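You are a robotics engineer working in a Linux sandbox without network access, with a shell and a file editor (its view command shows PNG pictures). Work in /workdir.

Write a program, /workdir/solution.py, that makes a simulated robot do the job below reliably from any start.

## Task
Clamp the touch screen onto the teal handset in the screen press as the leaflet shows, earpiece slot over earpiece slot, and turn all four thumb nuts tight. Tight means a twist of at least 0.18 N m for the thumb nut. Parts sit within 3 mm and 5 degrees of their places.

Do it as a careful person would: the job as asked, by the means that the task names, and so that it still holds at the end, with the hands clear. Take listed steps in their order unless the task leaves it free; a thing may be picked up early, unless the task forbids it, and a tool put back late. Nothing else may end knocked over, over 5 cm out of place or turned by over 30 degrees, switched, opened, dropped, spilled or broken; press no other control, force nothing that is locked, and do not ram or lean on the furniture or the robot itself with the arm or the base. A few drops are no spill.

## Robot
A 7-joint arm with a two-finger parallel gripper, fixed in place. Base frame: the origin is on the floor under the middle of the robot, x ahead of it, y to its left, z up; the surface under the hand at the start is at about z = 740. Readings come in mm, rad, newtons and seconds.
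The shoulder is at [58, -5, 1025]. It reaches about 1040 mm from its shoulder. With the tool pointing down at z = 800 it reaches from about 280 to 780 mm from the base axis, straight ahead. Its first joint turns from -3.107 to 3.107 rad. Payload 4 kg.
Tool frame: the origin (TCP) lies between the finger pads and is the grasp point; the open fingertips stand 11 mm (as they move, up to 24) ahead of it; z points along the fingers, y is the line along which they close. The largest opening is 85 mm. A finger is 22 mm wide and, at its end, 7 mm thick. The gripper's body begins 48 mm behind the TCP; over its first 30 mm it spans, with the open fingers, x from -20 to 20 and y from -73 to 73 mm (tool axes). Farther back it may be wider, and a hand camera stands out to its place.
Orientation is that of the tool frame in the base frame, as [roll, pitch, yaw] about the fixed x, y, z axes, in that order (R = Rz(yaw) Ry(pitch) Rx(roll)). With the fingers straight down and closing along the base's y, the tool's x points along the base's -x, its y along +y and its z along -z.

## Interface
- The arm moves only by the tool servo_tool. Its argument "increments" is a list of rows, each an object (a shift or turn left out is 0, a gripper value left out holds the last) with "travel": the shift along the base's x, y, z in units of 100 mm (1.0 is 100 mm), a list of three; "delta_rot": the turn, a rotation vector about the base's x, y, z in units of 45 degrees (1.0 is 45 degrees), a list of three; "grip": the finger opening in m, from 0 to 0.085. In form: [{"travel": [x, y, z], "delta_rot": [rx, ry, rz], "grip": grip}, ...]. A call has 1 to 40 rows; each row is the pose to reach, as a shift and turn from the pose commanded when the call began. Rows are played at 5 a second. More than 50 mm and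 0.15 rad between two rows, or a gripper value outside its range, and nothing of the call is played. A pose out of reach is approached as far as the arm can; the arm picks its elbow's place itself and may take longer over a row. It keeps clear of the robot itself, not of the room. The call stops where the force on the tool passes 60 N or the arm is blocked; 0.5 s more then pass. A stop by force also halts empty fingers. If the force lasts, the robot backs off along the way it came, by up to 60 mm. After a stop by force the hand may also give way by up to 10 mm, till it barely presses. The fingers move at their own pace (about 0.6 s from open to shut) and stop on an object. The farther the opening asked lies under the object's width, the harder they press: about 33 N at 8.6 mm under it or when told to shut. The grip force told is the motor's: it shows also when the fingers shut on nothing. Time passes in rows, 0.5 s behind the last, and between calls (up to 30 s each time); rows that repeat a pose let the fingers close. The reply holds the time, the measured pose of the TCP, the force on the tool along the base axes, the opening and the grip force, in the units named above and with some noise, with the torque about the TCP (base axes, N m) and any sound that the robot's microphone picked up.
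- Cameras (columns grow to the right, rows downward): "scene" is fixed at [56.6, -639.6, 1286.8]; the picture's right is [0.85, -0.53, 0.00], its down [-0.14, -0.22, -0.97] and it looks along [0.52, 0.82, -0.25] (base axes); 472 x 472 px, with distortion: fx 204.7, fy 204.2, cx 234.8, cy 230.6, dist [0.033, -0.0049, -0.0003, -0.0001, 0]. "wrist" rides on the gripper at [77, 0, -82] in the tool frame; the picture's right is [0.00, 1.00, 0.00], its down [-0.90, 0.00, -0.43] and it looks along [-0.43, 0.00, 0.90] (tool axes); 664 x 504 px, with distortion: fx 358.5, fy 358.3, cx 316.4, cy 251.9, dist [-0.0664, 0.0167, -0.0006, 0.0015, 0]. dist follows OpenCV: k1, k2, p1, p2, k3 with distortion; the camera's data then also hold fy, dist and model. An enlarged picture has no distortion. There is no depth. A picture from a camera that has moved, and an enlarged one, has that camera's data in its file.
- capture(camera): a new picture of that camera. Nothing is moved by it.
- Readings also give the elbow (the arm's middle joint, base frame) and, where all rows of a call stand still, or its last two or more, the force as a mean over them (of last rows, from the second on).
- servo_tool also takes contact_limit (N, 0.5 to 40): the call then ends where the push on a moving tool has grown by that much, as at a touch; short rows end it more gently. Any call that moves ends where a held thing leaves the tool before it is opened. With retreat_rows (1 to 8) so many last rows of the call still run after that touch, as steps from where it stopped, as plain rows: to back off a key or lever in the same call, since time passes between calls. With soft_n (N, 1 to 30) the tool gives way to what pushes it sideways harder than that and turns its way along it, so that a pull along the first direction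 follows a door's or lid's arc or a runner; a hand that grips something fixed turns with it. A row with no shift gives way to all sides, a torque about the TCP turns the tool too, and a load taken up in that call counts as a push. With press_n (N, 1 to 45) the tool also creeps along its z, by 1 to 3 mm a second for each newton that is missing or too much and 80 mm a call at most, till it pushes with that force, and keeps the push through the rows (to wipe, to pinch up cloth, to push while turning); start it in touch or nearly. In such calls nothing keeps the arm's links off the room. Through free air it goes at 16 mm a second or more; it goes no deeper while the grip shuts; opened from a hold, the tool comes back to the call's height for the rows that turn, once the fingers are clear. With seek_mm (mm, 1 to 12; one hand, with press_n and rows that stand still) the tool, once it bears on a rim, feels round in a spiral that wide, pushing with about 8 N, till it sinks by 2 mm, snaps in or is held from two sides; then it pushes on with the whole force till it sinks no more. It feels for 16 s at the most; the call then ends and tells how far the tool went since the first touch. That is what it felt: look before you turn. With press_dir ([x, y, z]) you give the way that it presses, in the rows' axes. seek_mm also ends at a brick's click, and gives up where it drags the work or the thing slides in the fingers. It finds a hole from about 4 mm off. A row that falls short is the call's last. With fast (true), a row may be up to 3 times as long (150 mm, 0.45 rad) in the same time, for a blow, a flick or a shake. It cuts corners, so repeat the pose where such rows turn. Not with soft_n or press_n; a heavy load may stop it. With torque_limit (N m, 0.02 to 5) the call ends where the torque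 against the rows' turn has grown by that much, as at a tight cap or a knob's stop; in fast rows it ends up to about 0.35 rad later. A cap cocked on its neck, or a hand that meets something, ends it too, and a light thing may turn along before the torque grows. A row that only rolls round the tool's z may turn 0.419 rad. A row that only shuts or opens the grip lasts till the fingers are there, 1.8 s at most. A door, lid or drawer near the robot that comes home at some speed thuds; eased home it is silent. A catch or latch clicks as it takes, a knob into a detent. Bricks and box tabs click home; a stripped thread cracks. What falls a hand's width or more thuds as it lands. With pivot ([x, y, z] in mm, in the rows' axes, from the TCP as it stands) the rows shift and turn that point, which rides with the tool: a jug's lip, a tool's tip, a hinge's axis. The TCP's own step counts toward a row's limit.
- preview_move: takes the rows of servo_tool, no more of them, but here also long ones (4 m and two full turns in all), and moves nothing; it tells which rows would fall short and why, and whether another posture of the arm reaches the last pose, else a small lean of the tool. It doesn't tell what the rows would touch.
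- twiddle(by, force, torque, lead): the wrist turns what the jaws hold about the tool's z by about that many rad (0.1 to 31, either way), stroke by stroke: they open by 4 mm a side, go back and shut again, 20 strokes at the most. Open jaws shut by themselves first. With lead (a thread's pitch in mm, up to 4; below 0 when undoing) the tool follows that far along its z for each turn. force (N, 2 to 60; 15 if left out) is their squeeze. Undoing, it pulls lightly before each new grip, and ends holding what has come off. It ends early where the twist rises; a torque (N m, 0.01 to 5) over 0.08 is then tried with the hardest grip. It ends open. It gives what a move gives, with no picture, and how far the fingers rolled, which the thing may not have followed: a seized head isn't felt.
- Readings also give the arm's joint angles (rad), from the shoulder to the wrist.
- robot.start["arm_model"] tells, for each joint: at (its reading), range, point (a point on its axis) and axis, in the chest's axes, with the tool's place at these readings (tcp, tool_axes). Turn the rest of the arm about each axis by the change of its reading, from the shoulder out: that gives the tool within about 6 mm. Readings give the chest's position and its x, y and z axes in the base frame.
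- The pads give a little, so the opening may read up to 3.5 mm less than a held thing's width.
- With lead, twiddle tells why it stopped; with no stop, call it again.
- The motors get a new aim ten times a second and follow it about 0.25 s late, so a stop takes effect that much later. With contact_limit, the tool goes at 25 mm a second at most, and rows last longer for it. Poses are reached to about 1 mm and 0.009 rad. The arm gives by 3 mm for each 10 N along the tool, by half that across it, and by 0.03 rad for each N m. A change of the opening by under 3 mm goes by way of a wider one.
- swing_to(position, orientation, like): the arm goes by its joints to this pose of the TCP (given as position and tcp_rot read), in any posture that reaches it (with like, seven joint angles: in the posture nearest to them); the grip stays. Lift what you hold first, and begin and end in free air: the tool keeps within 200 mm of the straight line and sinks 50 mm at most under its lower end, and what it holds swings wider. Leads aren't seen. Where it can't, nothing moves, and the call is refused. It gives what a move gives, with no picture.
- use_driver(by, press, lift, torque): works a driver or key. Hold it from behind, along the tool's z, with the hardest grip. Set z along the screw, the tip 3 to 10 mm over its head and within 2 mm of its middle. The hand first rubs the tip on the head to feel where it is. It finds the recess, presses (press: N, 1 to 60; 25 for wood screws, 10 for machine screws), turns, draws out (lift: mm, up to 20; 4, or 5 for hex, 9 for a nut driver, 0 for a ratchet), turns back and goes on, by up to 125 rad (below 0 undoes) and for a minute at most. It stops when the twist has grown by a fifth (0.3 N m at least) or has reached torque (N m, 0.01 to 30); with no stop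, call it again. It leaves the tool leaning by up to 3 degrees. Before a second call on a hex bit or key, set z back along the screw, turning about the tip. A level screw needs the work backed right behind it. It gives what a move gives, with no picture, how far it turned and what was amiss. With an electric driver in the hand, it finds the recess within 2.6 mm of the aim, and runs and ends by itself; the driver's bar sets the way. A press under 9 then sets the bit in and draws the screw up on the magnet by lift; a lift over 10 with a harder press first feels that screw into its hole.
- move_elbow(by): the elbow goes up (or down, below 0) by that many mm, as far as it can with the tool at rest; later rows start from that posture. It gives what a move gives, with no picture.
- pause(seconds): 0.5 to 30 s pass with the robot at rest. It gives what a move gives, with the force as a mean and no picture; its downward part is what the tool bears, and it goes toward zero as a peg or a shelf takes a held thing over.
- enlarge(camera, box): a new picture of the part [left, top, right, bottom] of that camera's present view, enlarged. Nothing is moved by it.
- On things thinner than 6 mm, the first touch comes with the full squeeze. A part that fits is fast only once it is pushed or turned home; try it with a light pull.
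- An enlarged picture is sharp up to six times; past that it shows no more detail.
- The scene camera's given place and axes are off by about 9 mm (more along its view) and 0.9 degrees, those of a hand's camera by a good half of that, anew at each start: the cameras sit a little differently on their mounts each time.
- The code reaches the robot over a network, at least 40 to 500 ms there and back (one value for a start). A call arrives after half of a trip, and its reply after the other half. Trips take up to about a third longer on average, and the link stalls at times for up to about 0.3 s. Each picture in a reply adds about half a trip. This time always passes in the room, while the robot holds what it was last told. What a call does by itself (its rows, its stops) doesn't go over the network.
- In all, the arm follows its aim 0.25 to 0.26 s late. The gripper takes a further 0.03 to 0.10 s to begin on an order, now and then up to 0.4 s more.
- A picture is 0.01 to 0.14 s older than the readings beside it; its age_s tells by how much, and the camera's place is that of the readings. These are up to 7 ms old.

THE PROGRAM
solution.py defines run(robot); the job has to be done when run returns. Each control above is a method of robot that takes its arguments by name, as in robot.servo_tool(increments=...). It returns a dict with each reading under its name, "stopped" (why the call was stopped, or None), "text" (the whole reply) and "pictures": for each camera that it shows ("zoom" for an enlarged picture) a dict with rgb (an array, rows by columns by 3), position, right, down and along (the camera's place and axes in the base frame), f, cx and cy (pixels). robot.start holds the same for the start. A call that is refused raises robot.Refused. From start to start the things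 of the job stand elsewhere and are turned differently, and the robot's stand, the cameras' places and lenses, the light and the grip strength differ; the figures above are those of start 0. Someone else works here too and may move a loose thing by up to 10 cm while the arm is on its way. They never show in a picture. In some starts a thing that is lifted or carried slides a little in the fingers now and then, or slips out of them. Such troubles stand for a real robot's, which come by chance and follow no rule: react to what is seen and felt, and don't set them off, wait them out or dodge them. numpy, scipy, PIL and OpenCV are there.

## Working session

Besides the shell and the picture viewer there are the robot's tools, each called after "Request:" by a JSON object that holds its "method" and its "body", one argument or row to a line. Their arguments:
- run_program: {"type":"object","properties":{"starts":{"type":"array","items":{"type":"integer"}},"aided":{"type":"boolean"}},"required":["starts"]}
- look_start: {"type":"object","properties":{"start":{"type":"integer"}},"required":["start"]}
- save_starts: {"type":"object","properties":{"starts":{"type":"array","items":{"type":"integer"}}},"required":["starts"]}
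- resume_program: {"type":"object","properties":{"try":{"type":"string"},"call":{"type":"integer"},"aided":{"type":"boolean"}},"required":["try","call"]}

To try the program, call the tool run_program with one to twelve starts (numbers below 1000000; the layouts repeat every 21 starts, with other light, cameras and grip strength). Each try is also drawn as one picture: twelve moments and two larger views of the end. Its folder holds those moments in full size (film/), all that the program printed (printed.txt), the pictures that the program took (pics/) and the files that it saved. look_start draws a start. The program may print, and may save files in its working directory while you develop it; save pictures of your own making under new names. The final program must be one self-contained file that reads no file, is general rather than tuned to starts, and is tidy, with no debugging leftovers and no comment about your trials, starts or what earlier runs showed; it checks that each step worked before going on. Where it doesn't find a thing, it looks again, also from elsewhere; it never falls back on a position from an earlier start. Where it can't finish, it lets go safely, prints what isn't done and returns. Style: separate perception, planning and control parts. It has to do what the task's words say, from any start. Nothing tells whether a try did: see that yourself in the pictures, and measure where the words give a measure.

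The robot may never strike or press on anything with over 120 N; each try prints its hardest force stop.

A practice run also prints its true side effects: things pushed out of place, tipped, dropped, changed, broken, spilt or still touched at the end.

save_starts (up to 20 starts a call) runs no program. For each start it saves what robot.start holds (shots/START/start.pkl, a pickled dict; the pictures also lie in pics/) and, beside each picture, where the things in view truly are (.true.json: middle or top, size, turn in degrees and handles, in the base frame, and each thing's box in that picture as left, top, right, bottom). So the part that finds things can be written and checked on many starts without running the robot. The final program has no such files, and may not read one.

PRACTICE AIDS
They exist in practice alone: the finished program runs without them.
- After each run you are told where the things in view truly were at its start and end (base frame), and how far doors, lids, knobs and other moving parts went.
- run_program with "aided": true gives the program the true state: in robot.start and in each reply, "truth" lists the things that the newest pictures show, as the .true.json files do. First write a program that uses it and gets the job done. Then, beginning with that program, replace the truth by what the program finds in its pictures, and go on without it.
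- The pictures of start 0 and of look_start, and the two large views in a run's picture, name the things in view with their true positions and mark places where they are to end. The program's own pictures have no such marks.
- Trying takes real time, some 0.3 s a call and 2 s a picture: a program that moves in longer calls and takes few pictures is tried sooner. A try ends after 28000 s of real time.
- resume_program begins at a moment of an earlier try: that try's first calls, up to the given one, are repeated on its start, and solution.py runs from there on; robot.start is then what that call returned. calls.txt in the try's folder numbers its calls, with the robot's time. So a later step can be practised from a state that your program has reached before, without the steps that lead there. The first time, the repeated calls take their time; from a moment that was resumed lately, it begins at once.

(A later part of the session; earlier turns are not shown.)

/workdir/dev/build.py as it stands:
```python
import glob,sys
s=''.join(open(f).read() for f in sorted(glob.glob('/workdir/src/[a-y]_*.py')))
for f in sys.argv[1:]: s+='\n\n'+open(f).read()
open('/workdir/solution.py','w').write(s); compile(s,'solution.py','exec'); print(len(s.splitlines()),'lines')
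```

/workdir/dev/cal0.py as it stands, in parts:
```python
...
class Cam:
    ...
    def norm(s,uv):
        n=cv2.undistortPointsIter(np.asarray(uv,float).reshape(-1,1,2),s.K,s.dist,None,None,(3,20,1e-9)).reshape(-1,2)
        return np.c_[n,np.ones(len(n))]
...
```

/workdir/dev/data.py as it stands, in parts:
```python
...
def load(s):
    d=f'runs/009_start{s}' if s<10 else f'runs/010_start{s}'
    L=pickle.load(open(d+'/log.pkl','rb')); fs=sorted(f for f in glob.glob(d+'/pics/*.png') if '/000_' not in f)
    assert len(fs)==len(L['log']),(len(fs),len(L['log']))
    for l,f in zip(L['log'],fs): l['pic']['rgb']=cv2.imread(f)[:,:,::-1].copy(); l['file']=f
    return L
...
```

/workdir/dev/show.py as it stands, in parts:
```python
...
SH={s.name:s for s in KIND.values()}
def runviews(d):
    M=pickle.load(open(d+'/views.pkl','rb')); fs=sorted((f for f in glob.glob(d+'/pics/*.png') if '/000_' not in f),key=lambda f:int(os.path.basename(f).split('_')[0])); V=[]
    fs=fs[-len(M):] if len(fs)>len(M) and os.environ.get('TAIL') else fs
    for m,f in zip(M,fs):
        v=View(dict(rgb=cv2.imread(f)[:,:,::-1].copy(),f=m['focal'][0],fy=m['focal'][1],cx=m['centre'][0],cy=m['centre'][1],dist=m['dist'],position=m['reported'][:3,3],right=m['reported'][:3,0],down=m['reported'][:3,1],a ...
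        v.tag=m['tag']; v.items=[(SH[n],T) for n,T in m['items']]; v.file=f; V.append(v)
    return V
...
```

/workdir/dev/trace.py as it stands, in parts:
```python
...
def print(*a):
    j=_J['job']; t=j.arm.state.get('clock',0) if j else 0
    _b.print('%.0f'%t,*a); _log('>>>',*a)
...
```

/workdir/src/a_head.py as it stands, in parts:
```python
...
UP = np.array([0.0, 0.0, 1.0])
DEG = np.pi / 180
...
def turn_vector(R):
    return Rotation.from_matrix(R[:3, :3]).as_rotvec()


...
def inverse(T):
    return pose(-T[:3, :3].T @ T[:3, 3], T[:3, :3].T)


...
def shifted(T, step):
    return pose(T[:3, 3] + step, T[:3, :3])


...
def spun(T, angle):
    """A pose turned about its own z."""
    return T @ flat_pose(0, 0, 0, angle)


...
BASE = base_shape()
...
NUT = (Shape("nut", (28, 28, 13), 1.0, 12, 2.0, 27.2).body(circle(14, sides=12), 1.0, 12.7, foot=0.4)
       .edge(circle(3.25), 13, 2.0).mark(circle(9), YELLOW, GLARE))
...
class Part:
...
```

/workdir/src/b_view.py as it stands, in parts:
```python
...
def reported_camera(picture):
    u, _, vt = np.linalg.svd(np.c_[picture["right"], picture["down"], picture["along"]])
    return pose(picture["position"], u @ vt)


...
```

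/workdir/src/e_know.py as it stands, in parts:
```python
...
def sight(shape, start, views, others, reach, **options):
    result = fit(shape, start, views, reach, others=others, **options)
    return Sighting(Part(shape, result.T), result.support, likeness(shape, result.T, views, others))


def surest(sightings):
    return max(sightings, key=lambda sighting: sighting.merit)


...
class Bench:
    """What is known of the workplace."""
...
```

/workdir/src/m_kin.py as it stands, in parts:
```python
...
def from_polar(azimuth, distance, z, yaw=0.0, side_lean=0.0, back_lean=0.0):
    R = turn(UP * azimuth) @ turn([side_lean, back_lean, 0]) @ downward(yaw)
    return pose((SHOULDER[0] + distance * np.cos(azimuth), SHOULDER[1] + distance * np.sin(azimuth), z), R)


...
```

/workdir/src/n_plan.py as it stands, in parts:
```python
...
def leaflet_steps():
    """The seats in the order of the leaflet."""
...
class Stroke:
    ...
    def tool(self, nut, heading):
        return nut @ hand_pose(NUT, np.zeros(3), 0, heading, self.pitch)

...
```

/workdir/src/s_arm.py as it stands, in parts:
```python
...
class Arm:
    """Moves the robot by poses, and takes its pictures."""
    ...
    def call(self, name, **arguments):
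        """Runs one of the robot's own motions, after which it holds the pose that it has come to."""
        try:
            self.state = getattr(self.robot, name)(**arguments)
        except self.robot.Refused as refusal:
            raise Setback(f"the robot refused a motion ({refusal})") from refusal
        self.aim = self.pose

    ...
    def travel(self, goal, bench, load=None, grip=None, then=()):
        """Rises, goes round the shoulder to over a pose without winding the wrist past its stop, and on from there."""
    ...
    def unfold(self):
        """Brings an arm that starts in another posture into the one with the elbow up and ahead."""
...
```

```bash
cd /workdir && c() { grep -v "look #\|settle" | sed 's/STOP.*/STOP/; s/insert\/line_up\///' | cut -c1-165; }; awk '/=== state.*the pad/{f=1} /=== state.*the plate/{f=0} f' runs/017_start0/trace.txt | c | grep -v "views_from" | head -48; echo ======7; awk '/=== state.*the plate/{f=1} /=== state.*bar 1/{f=0} f' runs/017_start7/trace.txt | c | grep -v views_from| head -22;  echo ======13; awk '/=== state.*the pad/{f=1} /=== state.*plate/{f=0} f' runs/017_start13/trace.txt | c | grep -v views_from| head -40; grep -ho "{.*}" runs/017_start*/trace.txt | cut -c1-150 | sed 's/[0-9.]\+/N/g' | sort | uniq -c | sort -rn | head
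```

```text
=== state 135 the pad in the mould
       examine pad at [658.   613.56 753.27] yaw 87.7 tilt 0.3 moved [0.22 0.1  0.48] sup 0.77 lik 1.00
       grasp pad polar [ 45.62 854.37 773.37  35.12  18.98 -26.99] open 74 cost 4.4 held [ -8.49   0.    18.46   0.   -33.29  -0.  ]
 140  235.3 move_aside/pick/travel        r11 [660.25 612.52 835.19] y81 F [-0.3 -0.3  2. ] Mz 0.01 w 74.8 gf 0.1  
       fit pad move_aside/pick moved [ 0.34  0.02  0.45 -0.01  0.    0.04] sup 0.82 n 142
 142  238.9 move_aside/pick/feel          r12 [655.23 609.17 761.9 ] y80 F [0.  0.1 0.4] Mz -0.02 w 74.8 gf 0.0  
 145  242.2 move_aside/pick/grip          r1 [657.92 609.83 773.26] y81 F [-0.34 -0.11  0.15] Mz 0.03 w 50.0 gf 0.1  
 146  243.3 move_aside/pick/grip          r1 [658.32 610.63 772.86] y81 F [ 0.08 -0.02 -0.11] Mz -0.03 w 73.9 gf 0.0  
>>> Setback: the fingers missed the pad.
 147  245.7 free_hand/rise/travel         r4 [655.66 610.24 864.57] y81 F [-0.2 -0.3 -0.5] Mz -0.01 w 73.9 gf 0.0  
=== state 147 the pad in the mould
       examine pad at [657.78 613.37 753.31] yaw 87.7 tilt 0.4 moved [-0.22 -0.19  0.05] sup 0.74 lik 1.00
       grasp pad polar [ 45.62 854.08 773.42  35.09  18.97 -27.  ] open 74 cost 4.4 held [ -8.49   0.    18.45   0.   -33.4   -0.  ]
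 152  256.8 move_aside/pick/travel        r11 [659.43 611.21 823.94] y80 F [ 1.1 -0.1 -0.3] Mz -0.02 w 74.1 gf 0.0  
       fit pad move_aside/pick moved [ 0.1  -0.09 -0.22 -0.01 -0.14  0.05] sup 0.83 n 142
 154  261.2 move_aside/pick/feel          r12 [656.46 610.59 773.24] y81 F [-0.6  0.   0. ] Mz 0.01 w 74.1 gf 0.1  
 157  264.3 move_aside/pick/grip          r1 [656.36 610.59 773.54] y80 F [-0.14 -0.19  0.57] Mz 0.01 w 60.2 gf 28.2  
 158  266.4 park/carry/travel             r22 [685.56 536.56 868.64] y77 F [ 0.1 -2.3  0.3] Mz 0.09 w 50.3 gf 0.0 STOP
>>> Setback: the pad has left the fingers.
 159  267.6 free_hand/rise/travel         r2 [682.66 540.97 869.83] y77 F [-0.1  0.   0.1] Mz 0.0 w 50.3 gf 0.0  
=== state 159 the pad in the mould
       examine pad at [684.16 534.18 742.41] yaw 90.4 tilt 0.6 moved [-2.1  -5.28  2.12] sup 0.17 lik 0.18
>>> The pad is not where it was expected; looking for it.
       recognised [('pad', [656.0, 615.0, 756.0])]
       examine pad at [656.38 614.89 753.07] yaw 84.6 tilt 0.3 moved [ 0.21 -0.04 -0.1 ] sup 0.75 lik 1.00
       grasp pad polar [ 45.41 848.09 773.21  39.15  20.83 -25.59] open 71 cost 3.6 held [ -1.8   -0.    22.85   0.   -33.29   0.  ]
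 176  295.6 move_aside/pick/travel        r12 [655.83 603.6  825.87] y85 F [0.6 0.6 0. ] Mz -0.02 w 70.5 gf 0.0  
       fit pad move_aside/pick moved [ 0.19  0.02 -0.04 -0.02 -0.07  0.03] sup 0.82 n 142
 178  299.9 move_aside/pick/feel          r12 [654.73 603.61 770.89] y84 F [-0.6 -0.1 -0.4] Mz -0.02 w 70.5 gf 0.0  
 181  303.4 move_aside/pick/grip          r1 [654.53 603.6  772.69] y85 F [ 0.1  -0.12 -0.01] Mz 0.0 w 57.7 gf 26.1  
 182  308.6 park/carry/travel             r22 [678.66 127.49 868.49] y58 F [-1.2 -0.5  0.4] Mz 0.0 w 57.7 gf 26.1  
 183  310.0 move_aside/park               r3 [678.86 129.19 794.19] y58 F [-0.3 -0.2 -0.8] Mz -0.03 w 57.7 gf 26.0  
 184  312.2 move_aside/park/feel          r9 [678.05 127.59 767.09] y58 F [ 0.5 -0.8  0.5] Mz 0.05 w 57.7 gf 25.6 STOP
 185  313.4 park/release/grip             r1 [678.65 128.49 767.19] y58 F [-0.21 -0.05 -0.12] Mz 0.01 w 67.3 gf 0.2  
 186  314.9 park/rise/travel              r4 [679.95 129.59 866.09] y58 F [ 0.  -0.4  0. ] Mz 0.02 w 67.3 gf 0.0  
 187  315.9 free_hand/rise/travel         r1 [679.35 129.39 865.39] y58 F [-0.1   0.03  0.02] Mz -0.02 w 67.3 gf 0.0  
=== state 187 the pad in the mould
       examine pad at [684.94 137.78 744.84] yaw 57.5 tilt 0.2 moved [ 0.61  0.62 -0.45] sup 0.76 lik 1.00
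       grasp pad polar [ 12.43 639.95 764.26  45.09   0.     0.  ] open 71 cost 0.0 held [-0.01  0.   19.42 -0.   -0.15 -0.  ]
 192  324.8 pick/travel                   r11 [683.92 136.44 813.89] y57 F [ 0.4 -0.2 -0.1] Mz 0.05 w 71.0 gf 0.0  
       fit pad pick moved [ 0.37  0.07  0.09 -0.02  0.07 -0.04] sup 0.73 n 165
 194  328.2 pick/feel                     r11 [684.63 139.91 764.19] y57 F [-0.7  0.4  0. ] Mz 0.0 w 71.0 gf 0.1  
 196  330.5 pick/grip                     r1 [685.03 138.01 765.09] y58 F [-0.23 -0.39  1.09] Mz 0.07 w 58.3 gf 25.8  
 197  333.5 line_up/carry/travel          r11 [586.42 354.57 867.2 ] y88 F [0.3 0.5 0.4] Mz 0.0 w 58.3 gf 25.9  
       fit pad measure_load moved [ 1.18 -0.27  0.52 -0.33  0.36 -0.12] sup 0.72 n 146
       fit pad measure_load moved [ 1.18 -0.25  0.52 -0.62  0.36 -0.12] sup 0.73 n 146
       fit pad measure_load moved [ 0.91 -0.25  0.4  -0.67  8.95 -0.02] sup 0.73 n 145
       fit pad measure_load moved [ 1.43 -0.25  0.67 -0.57 -8.24 -0.21] sup 0.73 n 146
======7
=== state 154 the plate in the mould
       examine plate at [176.3  703.06 752.76] yaw 128.4 tilt 0.1 moved [ 0.32 -0.01  2.4 ] sup 0.80 lik 1.00
       grasp plate polar [ 80.63 712.89 774.72  47.8    4.44  -4.03] open 71 cost 0.1 held [-2.7 -0.  21.8  0.  -6.   0. ]
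 159  240.8 pick/travel                   r13 [177.55 705.15 825.8 ] y128 F [-0.5  0.5  0.9] Mz 0.0 w 71.0 gf 0.1  
       fit plate pick moved [-0.18  0.16  0.   -0.    0.04 -0.05] sup 0.82 n 168
 161  244.0 pick/feel                     r12 [175.29 704.07 774.2 ] y129 F [ 1.4  0.6 -0.7] Mz -0.01 w 71.0 gf 0.1  
 164  247.2 pick/grip                     r1 [174.99 703.57 774.7 ] y129 F [-0.12 -0.27  0.34] Mz 0.03 w 58.1 gf 25.8  
 165  250.7 line_up/carry/travel          r18 [403.4  553.72 868.61] y60 F [ 1.8 -1.5  0.2] Mz 0.05 w 52.7 gf 0.0 STOP
>>> Setback: the plate has left the fingers.
 166  252.0 free_hand/rise/travel         r1 [400.9  555.82 868.91] y61 F [-0.03  0.09 -0.01] Mz 0.01 w 50.3 gf 0.0  
=== state 166 the plate in the mould
       examine plate at [405.7  557.48 732.65] yaw 47.9 tilt 1.0 moved [ 2.83  5.37 -7.58] sup 0.07 lik 0.00
>>> The plate is not where it was expected; looking for it.
       recognised [('plate', [320.0, 623.0, 747.0])]
       examine plate at [319.5  623.08 742.75] yaw 86.9 tilt 2.9 moved [ 0.06 -0.19  0.43] sup 0.64 lik 1.00
       grasp plate polar [ 67.37 674.85 763.67  19.48   0.     0.  ] open 71 cost 0.0 held [ 0.18 -0.   20.93  0.    2.02 -0.  ]
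 183  271.6 pick/travel                   r9 [321.95 621.85 814.3 ] y87 F [-0.1 -0.1  0.5] Mz 0.01 w 71.1 gf 0.1  
       fit plate pick moved [-0.19  0.04 -0.22 -0.06  0.07 -0.07] sup 0.77 n 169
 185  274.8 pick/feel                     r12 [319.02 624.72 763.16] y87 F [-0.7  0.5  0.3] Mz 0.01 w 71.1 gf 0.0  
 188  278.1 pick/grip                     r1 [320.12 623.52 764.96] y87 F [ 1.01 -0.77  1.6 ] Mz 0.0 w 58.0 gf 25.2  
 189  281.1 line_up/carry/travel          r12 [464.11 484.67 870.35] y36 F [-0.4 -1.1 -2.3] Mz 0.05 w 58.0 gf 25.4  
       fit plate measure_load moved [ 0.09 -0.04  0.    0.32 -0.19  0.4 ] sup 0.70 n 149
======13
=== state 130 the pad in the mould
       examine pad at [247.1  813.97 753.23] yaw 142.5 tilt 0.2 moved [ 0.88  0.86 -0.57] sup 0.62 lik 1.00
       grasp pad polar [  76.31  829.15  772.77 -127.84   30.8   -23.92] open 78 cost 8.7 held [  2.78   1.94  22.88  60.42   0.   169.56]
 135  212.4 move_aside/pick/travel        r25 [255.56 803.3  823.56] y-52 F [ 0.3 -0.5 -0.6] Mz -0.01 w 78.9 gf 0.0  
       fit pad move_aside/pick moved [ 0.59  0.69 -0.43  0.12  0.04  0.03] sup 0.69 n 214
 137  215.3 move_aside/pick/feel          r11 [256.37 806.04 772.15] y-52 F [0.  0.3 0.7] Mz 0.01 w 78.9 gf 0.0  
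 140  218.1 move_aside/pick/grip          r1 [256.57 806.14 773.05] y-52 F [-0.03  0.1   0.4 ] Mz 0.01 w 61.5 gf 25.8  
 141  225.9 park/carry/travel             r36 [233.67 508.35 870.47] y109 F [-0.4 -0.2  0.2] Mz -0.01 w 60.9 gf 24.9  
 142  226.9 park/carry/travel             r2 [232.72 499.9  868.05] y115 F [ 0.4 -0.4 -0.8] Mz 0.01 w 60.9 gf 24.9  
 143  228.1 move_aside/park               r3 [232.52 498.52 794.75] y115 F [ 0.2  0.7 -0.5] Mz 0.03 w 60.9 gf 25.0  
 144  230.5 move_aside/park/feel          r9 [233.32 498.81 761.15] y115 F [-0.2  0.4  0.4] Mz 0.01 w 60.9 gf 24.8 STOP
 145  231.4 park/release/grip             r1 [233.32 498.81 761.05] y115 F [0.08 0.17 0.14] Mz 0.0 w 69.7 gf 0.0  
 146  232.8 park/rise/travel              r4 [232.12 498.72 865.65] y115 F [-0.3 -0.4 -0.8] Mz -0.02 w 69.7 gf 0.1  
 147  233.6 free_hand/rise/travel         r1 [232.32 498.52 864.95] y115 F [-0.13  0.11 -0.31] Mz 0.0 w 69.7 gf 0.1  
=== state 147 the pad in the mould
       examine pad at [240.43 488.37 739.93] yaw -52.9 tilt 0.3 moved [ 0.2  -0.33 -1.45] sup 0.69 lik 1.00
       grasp pad polar [ 69.72 520.63 759.35  57.34   0.     0.  ] open 71 cost 0.0 held [ -0.02   0.    19.42  -0.48   0.   180.  ]
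 152  242.0 pick/travel                   r11 [241.7  487.93 810.5 ] y127 F [ 0.5 -0.4  0.4] Mz -0.02 w 71.1 gf 0.0  
       fit pad pick moved [-0.19  0.33  0.05 -0.04 -0.06 -0.1 ] sup 0.75 n 165
 154  245.2 pick/feel                     r12 [239.61 489.13 757.83] y127 F [ 0.6  0.5 -0.5] Mz 0.01 w 71.1 gf 0.1  
 157  248.9 pick/grip                     r1 [240.61 488.83 760.03] y127 F [ 0.14 -0.11  1.72] Mz -0.02 w 57.9 gf 24.8  
 158  251.9 line_up/carry/travel          r12 [424.09 572.54 865.44] y75 F [ 0.9  0.8 -0.6] Mz 0.02 w 57.9 gf 25.4  
       fit pad measure_load moved [-1.    0.02  0.14  0.16 -0.38 -0.1 ] sup 0.68 n 145
       fit pad measure_load moved [-0.98  0.01  0.13  0.35 -0.39 -0.1 ] sup 0.68 n 145
       fit pad measure_load moved [-0.68  0.01  0.03  0.29 -8.97 -0.08] sup 0.68 n 145
       fit pad measure_load moved [-1.27  0.01  0.28  0.39  8.21 -0.13] sup 0.68 n 145
       fit base track_press moved [ 0.06  0.12  0.    0.    0.01 -0.09] sup 0.53 n 219
       fit mould track_press moved [-0.15  0.02  0.   -0.    0.   -0.09] sup 0.53 n 152
 161  253.6 insert/line_up                r3 [422.22 571.33 806.81] y74 F [-0.3  1.3 -0.4] Mz 0.02 w 57.9 gf 25.4  
       lined up: off [-0.24  0.21 13.56] goal z 793.5 drop 0.0
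 167  259.4 insert/lower/feel             r4 [423.22 572.03 797.01] y74 F [ 0.2 -0.4  0.5] Mz 0.05 w 57.9 gf 25.0 STOP
 168  260.4 insert/lower/feel             r2 [423.22 572.13 796.81] y74 F [-1.6  0.2  4. ] Mz 0.01 w 57.9 gf 25.7  
 169  263.2 insert/draw_out/feel          r11 [423.82 570.73 841.01] y74 F [-0.2 -0.7 -0.5] Mz 0.01 w 57.9 gf 25.3  
 170  264.6 line_up/carry/travel          r3 [423.71 571.93 867.21] y75 F [-0.9 -0.3 -0.1] Mz -0.01 w 50.3 gf 0.1 STOP
>>> Setback: the pad has left the fingers.
 171  265.4 free_hand/rise/travel         r1 [423.71 571.73 867.01] y75 F [-0.3 -0.6 -1.6] Mz -0.01 w 50.1 gf 0.0  
=== state 171 the pad in the mould
       examine pad at [423.91 572.89 740.34] yaw -105.0 tilt 0.0 moved [0. 0. 0.] sup 0.00 lik 0.00
>>> The pad is not where it was expected; looking for it.
       recognised [('pad', [423.0, 569.0, 782.0])]
      1 {'heard': 'thud'}
```

```bash
cd /workdir && c() { grep -v "look #\|settle" | sed 's/STOP.*/STOP/; s/insert\/line_up\///; s/engage\/line_up\///' | cut -c1-150; }; sed -n 690,708p runs/017_start13/trace.txt | c; echo ...; sed -n 985,1003p runs/017_start13/trace.txt | c; grep -n "thud" runs/017_start*/trace.txt | cut -c1-200; sed -n '/^ 140 /,/^ 146 /p' runs/017_start0/trace.txt | cut -c1-200; grep "^14[0-6] " runs/017_start0/calls.txt; ls runs/017_start0
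```

```text
 486  745.0 pick/feel                     r11 [222.93 513.52 766.14] y87 F [-0.4 -0.5  0.3] Mz -0.02 w 40.7 gf 0.0  
 488  747.3 pick/grip                     r1 [223.03 513.62 766.54] y87 F [-0.18  0.13  0.07] Mz 0.03 w 26.3 gf 23.4  
 489  751.3 line_up/carry/travel          r17 [381.97 624.43 871.44] y180 F [-0.9  0.5  0.7] Mz 0.01 w 26.3 gf 23.1  
       fit nut measure_load moved [ 0.02 -0.05 -0.23 -0.06 -0.02  6.1 ] sup 0.65 n 116
       fit nut measure_load moved [-1.35 -0.11 -1.49 -0.25  1.3   5.18] sup 0.63 n 116
       fit nut measure_load moved [-2.5  -0.05 -1.07  0.35  9.73  4.96] sup 0.63 n 116
       fit nut measure_load moved [-0.54 -0.06 -2.25 -0.39 -6.54  3.44] sup 0.62 n 119
       fit base track_press moved [ 0.57 -1.45  0.01  0.   -0.   -0.3 ] sup 0.25 n 270
       fit base track_press moved [ 0.7  -1.81  0.    0.   -0.   -0.68] sup 0.42 n 275
>>> Setback: the press is not where it was.
 492  756.1 park/carry/travel             r17 [217.09 492.84 873.12] y66 F [-0.4  0.3 -0.4] Mz -0.04 w 26.3 gf 23.1  
 493  757.3 free_hand/park                r3 [213.79 494.14 801.62] y66 F [ 0.5  0.7 -0.4] Mz 0.0 w 26.3 gf 23.4  
 494  759.7 free_hand/park/feel           r9 [216.29 493.04 768.92] y66 F [-0.2  0.6  1.1] Mz 0.01 w 26.3 gf 23.3 STOP
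 495  760.7 park/release/grip             r1 [216.19 493.04 768.82] y66 F [-0.35 -0.07  0.29] Mz -0.03 w 36.6 gf 0.0  
 496  762.0 park/rise/travel              r4 [218.09 492.64 869.02] y66 F [-1.1  0.5 -0.7] Mz 0.0 w 36.6 gf 0.1  
 497  762.9 free_hand/rise/travel         r1 [218.09 492.54 868.52] y66 F [ 0.2  -0.02  0.01] Mz 0.01 w 36.6 gf 0.0  
...
       fit nut measure_load moved [-3.34  0.04 -1.34  1.2  10.32  5.35] sup 0.62 n 114
       fit nut measure_load moved [-0.6   0.   -2.17  0.3  -6.45  3.69] sup 0.61 n 115
       fit base track_press moved [-0.4   1.02  0.   -0.    0.    0.  ] sup 0.47 n 238
 696 1165.9 engage/line_up                r2 [365.95 550.09 847.37] y179 F [-0.3  0.1  0.8] Mz 0.0 w 25.9 gf 25.2  
       lined up: off [-0.24 -0.52 10.59] goal z 836.8 drop 0.0
 702 1171.2 engage/feel                   r3 [365.85 548.49 847.27] y179 F [0.2 0.1 0.3] Mz 0.0 w 25.9 gf 24.6 STOP
 703 1172.2 engage                        r2 [365.85 549.29 847.37] y179 F [ 0.6 -1.1  2.8] Mz 0.04 w 25.9 gf 25.2  
 704 1179.4 engage/twist                  r33 [365.28 549.46 847.07] y-56 F [-0.4 -1.8  5. ] Mz 0.02 w 25.9 gf 25.4  
       twist 4.11 of 4.11 True
 705 1180.4 engage/holds                  r2 [363.48 549.26 847.97] y-56 F [-0.6 -0.2 -0.5] Mz 0.02 w 25.9 gf 25.4  
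 706 1181.4 engage/holds                  r2 [364.88 549.46 847.57] y-56 F [-0.9 -0.1  1.8] Mz -0.01 w 25.9 gf 25.2  
       engaged at 80.83
>>> In place: nut 4.
runs/017_start0/trace.txt:405: 292  464.1 park/carry/travel             r14 [452.11 280.39 877.66] y76 F [-0.1  1.1 -0.4] Mz 0.0 w 10.0 gf 0.1 STOP row 9: the held thing left the tool; the commande {'
 140  235.3 move_aside/pick/travel        r11 [660.25 612.52 835.19] y81 F [-0.3 -0.3  2. ] Mz 0.01 w 74.8 gf 0.1  
 141 look #49 move_aside/pick
       fit pad move_aside/pick moved [ 0.34  0.02  0.45 -0.01  0.    0.04] sup 0.82 n 142
 142  238.9 move_aside/pick/feel          r12 [655.23 609.17 761.9 ] y80 F [0.  0.1 0.4] Mz -0.02 w 74.8 gf 0.0  
 143  240.0 move_aside/pick/settle        r2 [656.82 610.73 773.16] y81 F [ 0.7 -0.6  0. ] Mz 0.01 w 74.8 gf 0.0  
 144  241.0 move_aside/pick/settle        r1 [658.02 609.73 773.16] y81 F [ 0.8 -0.2  0.1] Mz 0.01 w 74.8 gf 0.0  
 145  242.2 move_aside/pick/grip          r1 [657.92 609.83 773.26] y81 F [-0.34 -0.11  0.15] Mz 0.03 w 50.0 gf 0.1  
 146  243.3 move_aside/pick/grip          r1 [658.32 610.63 772.86] y81 F [ 0.08 -0.02 -0.11] Mz -0.03 w 73.9 gf 0.0  
140 235.3 s servo_tool
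141 235.5 s enlarge
142 238.9 s servo_tool
143 240.0 s servo_tool
144 241.0 s servo_tool
145 242.2 s servo_tool
146 243.3 s servo_tool
calls.txt
film
film.png
pics
printed.txt
solution.py
states.pkl
trace.txt
views.pkl
```

```bash
cd /workdir && sed -n '/^class Rig/,/^def calibrate/p' src/b_view.py | head -30; cat > dev/x5.py <<'E'
def run(robot):
    np.set_printoptions(suppress=True,precision=2,linewidth=200)
    arm=Arm(robot); bench=Bench(table=740.0); M0=arm.rig.mount.copy(); arm.unfold()
    rng=np.random.default_rng(1); out=open('x5.txt','w'); R=[]
    v=lambda T: np.r_[T[:3,3],turn_vector(T)*1000]
    for k in range(24):
        d=rng.uniform(450,800)
        goal=from_polar(rng.uniform(10,70)*DEG,d,880,rng.uniform(-100,100)*DEG,0,-max(d-680,0)/4*DEG)
        arm.travel(goal,bench); A=arm.reading
        c1=reported_camera(robot.capture(camera='wrist')['pictures']['wrist'])
        arm.call('pause',seconds=1.0); B=arm.reading
        r=robot.capture(camera='wrist'); c2=reported_camera(r['pictures']['wrist'])
        row=np.r_[v(inverse(A)@c1@inverse(M0)),v(inverse(B)@c2@inverse(M0)),v(inverse(A)@B)]
        R.append(row); print(k,row,file=out,flush=True)
    R=np.array(R); print(R.mean(0).reshape(3,6)); print(R.std(0).reshape(3,6)); print(r['text'][:300], r['taken'])
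E
python3 dev/build.py dev/x5.py
```

```text
class Rig:
    """The hand camera: its stated place on the tool, and the correction that its pictures call for."""
    mount: np.ndarray
    correction: np.ndarray = field(default_factory=pose)
    samples: int = 0

    def note(self, mount):
        """Averages the stated place over the readings."""
        self.samples += 1
        self.mount = between(self.mount, mount, 1 / self.samples)


def top_features(view, z):
    """Corner features of the view as seen from above: places on the level z, sight lines, descriptors."""
    middle = view.camera[:3, 3] + view.camera[:3, 2] * (z - view.camera[2, 3]) / view.camera[2, 2]
    step = np.linalg.norm(middle - view.camera[:3, 3]) / view.focal[0] * 0.75
    grid = level_grid(middle - 440 * step, middle + 440 * step, step, z)
    image, pixels, valid = view.from_above(grid)
    grey = cv2.cvtColor(image, cv2.COLOR_RGB2GRAY)
    sift = cv2.SIFT_create(contrastThreshold=0.008, enable_precise_upscale=True)
    found = sift.detect(grey, cv2.erode(valid.astype(np.uint8), np.ones((15, 15), np.uint8)))
    found = sorted({k.pt: k for k in found if k.size < 14}.values(), key=lambda k: -k.response)[:1500]
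    if len(found) < 2:
        return None
    for k in found:
        k.angle = 0
    found, descriptors = sift.compute(grey, found)
    spots = np.array([k.pt for k in found])
    places = at_height(grid[0, 0, :2] + spots * step, z)
    return places, view.rays(view.project(places)), descriptors
1860 lines
```

Request:
{"method": "run_program", "body": {
  "starts": [0],
  "aided": true
}}

```text
start 0: the program ran to its end; ended at 154 s after 97 calls; force stops 0; side effects: none; picture: runs/018_start0/film.png
truly, at the start (base frame, mm): press base middle [586.0, 355.0, 779.0], turned -92.0 degrees; alignment mould middle [677.0, 125.0, 759.0], turned 175.0 degrees; glued teal handset middle [491.0, 620.0, 756.0], turned -92.0 degrees; touch screen middle [408.0, 623.0, 754.0], turned -92.0 degrees; silicone pad middle [657.0, 613.0, 756.0], turned -92.0 degrees; pressure plate middle [574.0, 616.0, 758.0], turned -92.0 degrees; clamp bar middle [421.0, 287.0, 746.0], turned -62.0 degrees; clamp bar middle [459.0, 93.0, 751.0], turned 89.0 degrees; nylon collar middle [415.0, -132.0, 744.0], turned -102.0 degrees; nylon collar middle [538.0, -2.0, 749.0], turned 169.0 degrees; nylon collar middle [474.0, 209.0, 748.0], turned 121.0 degrees; nylon collar middle [773.0, 235.0, 744.0], turned 27.0 degrees; thumb nut middle [529.0, -81.0, 746.0], turned 172.0 degrees; thumb nut middle [582.0, -84.0, 746.0], turned 135.0 degrees; thumb nut middle [664.0, -39.0, 751.0], turned 37.0 degrees; thumb nut middle [720.0, 17.0, 746.0], turned -144.0 degrees
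truly, at the end (base frame, mm): press base middle [586.0, 355.0, 779.0], turned -92.0 degrees; alignment mould middle [677.0, 125.0, 759.0], turned 175.0 degrees; glued teal handset middle [491.0, 620.0, 756.0], turned -92.0 degrees; touch screen middle [408.0, 623.0, 754.0], turned -92.0 degrees; silicone pad middle [657.0, 613.0, 756.0], turned -92.0 degrees; pressure plate middle [574.0, 616.0, 758.0], turned -92.0 degrees; clamp bar middle [421.0, 287.0, 746.0], turned -62.0 degrees; clamp bar middle [459.0, 93.0, 751.0], turned 89.0 degrees; nylon collar middle [415.0, -132.0, 744.0], turned -102.0 degrees; nylon collar middle [773.0, 235.0, 744.0], turned 27.0 degrees; thumb nut middle [529.0, -81.0, 746.0], turned 172.0 degrees; thumb nut middle [582.0, -84.0, 746.0], turned 135.0 degrees; thumb nut middle [664.0, -39.0, 751.0], turned 37.0 degrees; thumb nut middle [720.0, 17.0, 746.0], turned -144.0 degrees; leaflet middle [914.0, 327.0, 873.0], turned -90.0 degrees; orange cloth middle [819.0, 29.0, 757.0], its own corners [[802.0, 2.0, 741.0], [832.0, -61.0, 741.0], [839.0, -32.0, 767.0], [812.0, 16.0, 800.0]], 16% lying open
[[ 0.83 -0.11  0.08  0.77  0.94  0.01]
 [ 0.87 -0.15  0.04  0.62  0.88  0.15]
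 [-0.03  0.06  0.07  0.16  0.01 -0.11]]
[[0.29 0.4  0.26 0.75 0.71 0.84]
 [0.19 0.36 0.2  0.73 0.63 0.65]
 [0.18 0.23 0.19 1.19 0.65 1.26]]
taken
```

```bash
cd /workdir && cat runs/018_start0/x5.txt | cut -c1-150
```

```text
0 [ 1.05 -0.63  0.01  1.09  2.24  1.16  0.85 -0.7   0.02  1.18  2.3   0.76  0.11  0.09 -0.1   0.    0.    0.  ]
1 [ 1.05 -0.87  0.49  1.67  1.59 -0.18  1.02 -0.82  0.45  1.89  1.44  0.11  0.    0.    0.    0.    0.    0.  ]
2 [ 1.06  0.09 -0.28  0.79  1.19  0.23  1.15 -0.35 -0.18  0.77  0.98  0.38 -0.13  0.43 -0.02  0.    0.    0.  ]
3 [ 1.28 -0.15 -0.08  0.01  0.83  0.32  1.13 -0.33  0.06  0.04  0.11  0.36  0.05  0.31  0.1   0.    0.    0.  ]
4 [ 0.86 -0.49 -0.35  1.05  2.5  -0.73  0.9  -0.55 -0.04  1.16  0.59  0.76 -0.06  0.19 -0.4  -0.01  2.   -2.  ]
5 [ 0.74 -0.89  0.13  0.57  1.66 -1.22  0.86 -0.6   0.13  0.76  1.75  0.66 -0.11 -0.3  -0.1   0.   -0.   -2.  ]
6 [ 0.87 -0.01  0.    1.53  1.54  1.19  0.84 -0.16 -0.1  -0.25  1.5  -0.38  0.02  0.1   0.2   1.99 -0.01  2.  ]
7 [0.81 0.14 0.19 1.06 0.55 0.12 0.68 0.11 0.2  1.27 0.7  0.24 0.14 0.   0.1  0.   0.   0.  ]
8 [ 0.86  0.36  0.45  0.62  0.7  -0.41  1.03  0.2   0.42  1.58  0.78 -0.55 -0.12  0.18 -0.05 -1.    0.    0.  ]
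9 [ 0.81  0.54  0.01  1.7   0.79  0.7   0.66  0.35  0.1  -0.37  0.68  0.09  0.2   0.3  -0.    2.    0.    1.  ]
10 [ 1.06 -0.29 -0.19  0.13  1.59 -0.7   1.08 -0.24 -0.07  0.04  1.89 -0.17  0.07 -0.07 -0.2  -0.   -0.   -1.  ]
11 [ 0.23  0.23  0.32  0.36  1.23  0.16  0.61  0.42  0.16  0.26  0.23  0.48 -0.22 -0.07  0.08  0.    0.98  0.19]
12 [ 0.76 -0.27  0.12  0.26 -0.43 -1.03  0.73 -0.25 -0.01  0.07  1.17  0.79  0.05 -0.08  0.3   0.19 -2.   -2.  ]
13 [ 0.48  0.28 -0.09  1.06  0.12  1.56  0.56  0.3  -0.09  0.97  0.1   0.04 -0.09 -0.05 -0.    0.   -0.    2.  ]
14 [ 0.29 -0.32  0.14 -0.49 -0.16 -0.96  0.89  0.05 -0.24  1.42  0.05  0.99 -0.48 -0.33  0.3  -2.18 -0.   -2.  ]
15 [ 0.8   0.2   0.71  1.81  0.52 -0.26  0.91  0.08  0.32 -0.1   0.66 -0.19 -0.3   0.19  0.4   2.    0.    0.  ]
16 [ 0.21  0.04  0.22  1.46  0.27  1.23  0.61 -0.13 -0.19 -0.36  0.1   1.21 -0.33  0.27  0.5   2.    0.   -0.  ]
17 [ 0.73  0.3  -0.23  0.72  1.28 -0.99  0.64  0.41 -0.12  0.34  0.94  1.08  0.11  0.   -0.09  0.2   0.34 -1.96]
18 [ 1.12 -0.02 -0.19 -0.38  0.08  1.17  0.99 -0.21 -0.3   0.52 -0.01 -0.69  0.22  0.28  0.1  -1.   -0.01  2.  ]
19 [ 0.96 -0.12  0.22  1.71  1.3  -0.38  1.11 -0.44  0.29 -0.26  1.46 -0.5  -0.03  0.14 -0.01  2.    0.   -0.  ]
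20 [ 0.93 -0.48 -0.18 -1.13  1.16 -0.61  0.73 -0.22 -0.19  0.76  0.97 -0.74  0.19 -0.23  0.1  -2.    0.   -0.  ]
21 [ 1.32 -0.11  0.34  1.34  1.    0.57  1.13 -0.51  0.25  1.48  1.03  0.67  0.09  0.36  0.18  0.    0.    0.  ]
22 [ 0.68  0.5   0.03  0.93  0.37  0.49  0.71  0.37  0.02 -0.13  0.21 -1.21  0.06  0.13  0.1   1.19  0.    2.  ]
23 [ 0.98 -0.72  0.19  0.5   0.76 -1.16  0.96 -0.37  0.16  1.96  1.4  -0.68 -0.25 -0.46  0.11 -1.55 -1.03 -0.86]
```

```bash
cd /workdir && export OMP_NUM_THREADS=1 && cat > dev/tnut.py <<'E'
from show import *
for s in (2,0,7):
    d=f'runs/017_start{s}'; V=runviews(d); M=pickle.load(open(d+'/views.pkl','rb')); S=pickle.load(open(d+'/states.pkl','rb')); st=S[max(S)]
    built=[Part(SH[n],np.array(T)) for n,T in st['built']]
    for v,m in list(zip(V,M)):
        if 'tighten' not in v.tag: continue
        base=[T for sh,T in v.items if sh is BASE][-1]
        seat=min(leaflet_steps()[-4:],key=lambda q:np.linalg.norm((base@q.T)[:2,3]-v.tool[:2,3]))
        place=base@seat.T
        others=[Part(BASE,base)]+[Part(p.shape,base@p.T) for p in built if np.linalg.norm(p.T[:3,3]-seat.T[:3,3])>1]
        tr=[t for t in m['truth'] if t['name']=='thumb nut']; t=min(tr,key=lambda t:np.linalg.norm(np.array(t['centre'][:2])-place[:2,3]))
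        out=[]
        for lat in (0.15,0.5):
            r=surest(sight(NUT,spun(shifted(place,UP*z),a),[v],others,2.0,slack=(lat,lat,3,0.01,0.01,0.3)) for z in (-1,2,5) for a in (0,0.26))
            out.append('z %.2f sup %.2f lik %.1f'%(r.part.T[2,3]-t['foot_top_z'][0],r.support,r.likeness))
        print(s,seat.label,t['foot_top_z'],t['yaw'],*out,sep=' | ')
E
python3 dev/tnut.py | awk 'NR%2==1 || NR<9'
```

```text
2 | nut 1 | [811.0, 824.0] | -111.0 | z 0.99 sup 0.51 lik 1.0 | z 0.21 sup 0.56 lik 1.0
2 | nut 2 | [811.0, 824.0] | 80.0 | z 0.16 sup 0.58 lik 1.0 | z -1.02 sup 0.62 lik 1.0
2 | nut 3 | [811.0, 824.0] | -127.0 | z 0.21 sup 0.59 lik 1.0 | z -0.17 sup 0.60 lik 1.0
2 | nut 4 | [811.0, 824.0] | 9.0 | z 1.43 sup 0.48 lik 1.0 | z -0.60 sup 0.61 lik 1.0
2 | nut 1 | [810.0, 823.0] | 146.0 | z 1.50 sup 0.52 lik 1.0 | z 0.39 sup 0.60 lik 1.0
2 | nut 2 | [811.0, 824.0] | -23.0 | z 0.21 sup 0.59 lik 1.0 | z -0.72 sup 0.62 lik 1.0
2 | nut 3 | [811.0, 824.0] | 130.0 | z 0.24 sup 0.62 lik 1.0 | z -0.16 sup 0.63 lik 1.0
2 | nut 4 | [811.0, 824.0] | -95.0 | z 1.26 sup 0.48 lik 1.0 | z 0.35 sup 0.49 lik 1.0
2 | nut 1 | [810.0, 823.0] | 43.0 | z 1.18 sup 0.53 lik 1.0 | z 0.37 sup 0.56 lik 1.0
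2 | nut 3 | [810.0, 823.0] | 25.0 | z 0.93 sup 0.60 lik 1.0 | z 0.50 sup 0.61 lik 1.0
2 | nut 1 | [810.0, 823.0] | 8.0 | z 1.46 sup 0.52 lik 1.0 | z 0.73 sup 0.55 lik 1.0
2 | nut 3 | [810.0, 823.0] | -78.0 | z 0.81 sup 0.58 lik 1.0 | z 0.46 sup 0.59 lik 1.0
2 | nut 1 | [810.0, 823.0] | 3.0 | z 1.24 sup 0.52 lik 1.0 | z 0.66 sup 0.58 lik 1.0
2 | nut 3 | [810.0, 823.0] | -173.0 | z 0.52 sup 0.56 lik 1.0 | z -0.12 sup 0.57 lik 1.0
0 | nut 1 | [811.0, 824.0] | 65.0 | z 0.74 sup 0.62 lik 1.0 | z 0.15 sup 0.65 lik 1.0
0 | nut 3 | [810.0, 823.0] | -99.0 | z 0.97 sup 0.61 lik 1.0 | z 0.29 sup 0.64 lik 1.0
0 | nut 1 | [811.0, 824.0] | -44.0 | z 0.60 sup 0.63 lik 1.0 | z -0.18 sup 0.67 lik 1.0
0 | nut 3 | [810.0, 823.0] | 159.0 | z 0.82 sup 0.60 lik 1.0 | z 0.12 sup 0.64 lik 1.0
0 | nut 1 | [811.0, 824.0] | -146.0 | z 0.18 sup 0.62 lik 1.0 | z -0.43 sup 0.64 lik 1.0
0 | nut 3 | [810.0, 823.0] | 100.0 | z 0.87 sup 0.61 lik 1.0 | z 0.12 sup 0.64 lik 1.0
0 | nut 1 | [810.0, 823.0] | 111.0 | z 0.91 sup 0.63 lik 1.0 | z 0.08 sup 0.67 lik 1.0
0 | nut 3 | [810.0, 823.0] | 100.0 | z 0.74 sup 0.62 lik 1.0 | z 0.05 sup 0.65 lik 1.0
0 | nut 1 | [810.0, 823.0] | 6.0 | z 0.75 sup 0.62 lik 1.0 | z 0.19 sup 0.65 lik 1.0
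0 | nut 3 | [810.0, 823.0] | 100.0 | z 0.60 sup 0.60 lik 1.0 | z -0.18 sup 0.64 lik 1.0
0 | nut 1 | [810.0, 823.0] | -90.0 | z 0.55 sup 0.61 lik 1.0 | z 0.15 sup 0.63 lik 1.0
0 | nut 3 | [810.0, 823.0] | 100.0 | z 0.57 sup 0.62 lik 1.0 | z -0.11 sup 0.64 lik 1.0
0 | nut 1 | [810.0, 823.0] | -138.0 | z 0.42 sup 0.62 lik 1.0 | z -0.03 sup 0.63 lik 1.0
0 | nut 3 | [810.0, 823.0] | 100.0 | z 0.69 sup 0.58 lik 1.0 | z 0.05 sup 0.64 lik 1.0
7 | nut 1 | [813.0, 827.0] | 95.0 | z 0.30 sup 0.63 lik 1.0 | z -0.85 sup 0.69 lik 1.0
7 | nut 3 | [813.0, 827.0] | 16.0 | z 0.35 sup 0.50 lik 1.0 | z -1.08 sup 0.67 lik 1.0
7 | nut 1 | [813.0, 827.0] | -9.0 | z 0.33 sup 0.53 lik 1.0 | z -1.01 sup 0.66 lik 1.0
7 | nut 3 | [813.0, 827.0] | -76.0 | z 0.06 sup 0.49 lik 1.0 | z -1.47 sup 0.66 lik 1.0
7 | nut 1 | [813.0, 826.0] | -115.0 | z -0.19 sup 0.51 lik 1.0 | z -1.47 sup 0.64 lik 1.0
7 | nut 3 | [813.0, 826.0] | -164.0 | z 0.07 sup 0.49 lik 1.0 | z -1.54 sup 0.65 lik 1.0
7 | nut 1 | [812.0, 826.0] | 152.0 | z 0.80 sup 0.49 lik 1.0 | z -0.94 sup 0.63 lik 1.0
7 | nut 3 | [812.0, 826.0] | 114.0 | z 0.79 sup 0.52 lik 1.0 | z -0.81 sup 0.65 lik 1.0
7 | nut 1 | [812.0, 826.0] | 97.0 | z 0.35 sup 0.54 lik 1.0 | z -1.08 sup 0.64 lik 1.0
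7 | nut 3 | [812.0, 826.0] | 51.0 | z 0.56 sup 0.52 lik 1.0 | z -0.81 sup 0.65 lik 1.0
7 | nut 1 | [812.0, 826.0] | 96.0 | z 0.37 sup 0.55 lik 1.0 | z -1.13 sup 0.66 lik 1.0
7 | nut 3 | [812.0, 826.0] | 43.0 | z 0.44 sup 0.56 lik 1.0 | z -1.00 sup 0.67 lik 1.0
7 | nut 1 | [812.0, 826.0] | 96.0 | z 0.55 sup 0.53 lik 1.0 | z -0.76 sup 0.65 lik 1.0
7 | nut 3 | [812.0, 826.0] | 43.0 | z 0.25 sup 0.56 lik 1.0 | z -1.03 sup 0.67 lik 1.0
7 | nut 1 | [812.0, 826.0] | 97.0 | z 0.43 sup 0.56 lik 1.0 | z -0.99 sup 0.64 lik 1.0
7 | nut 3 | [812.0, 826.0] | 42.0 | z 0.38 sup 0.53 lik 1.0 | z -0.90 sup 0.67 lik 1.0
```

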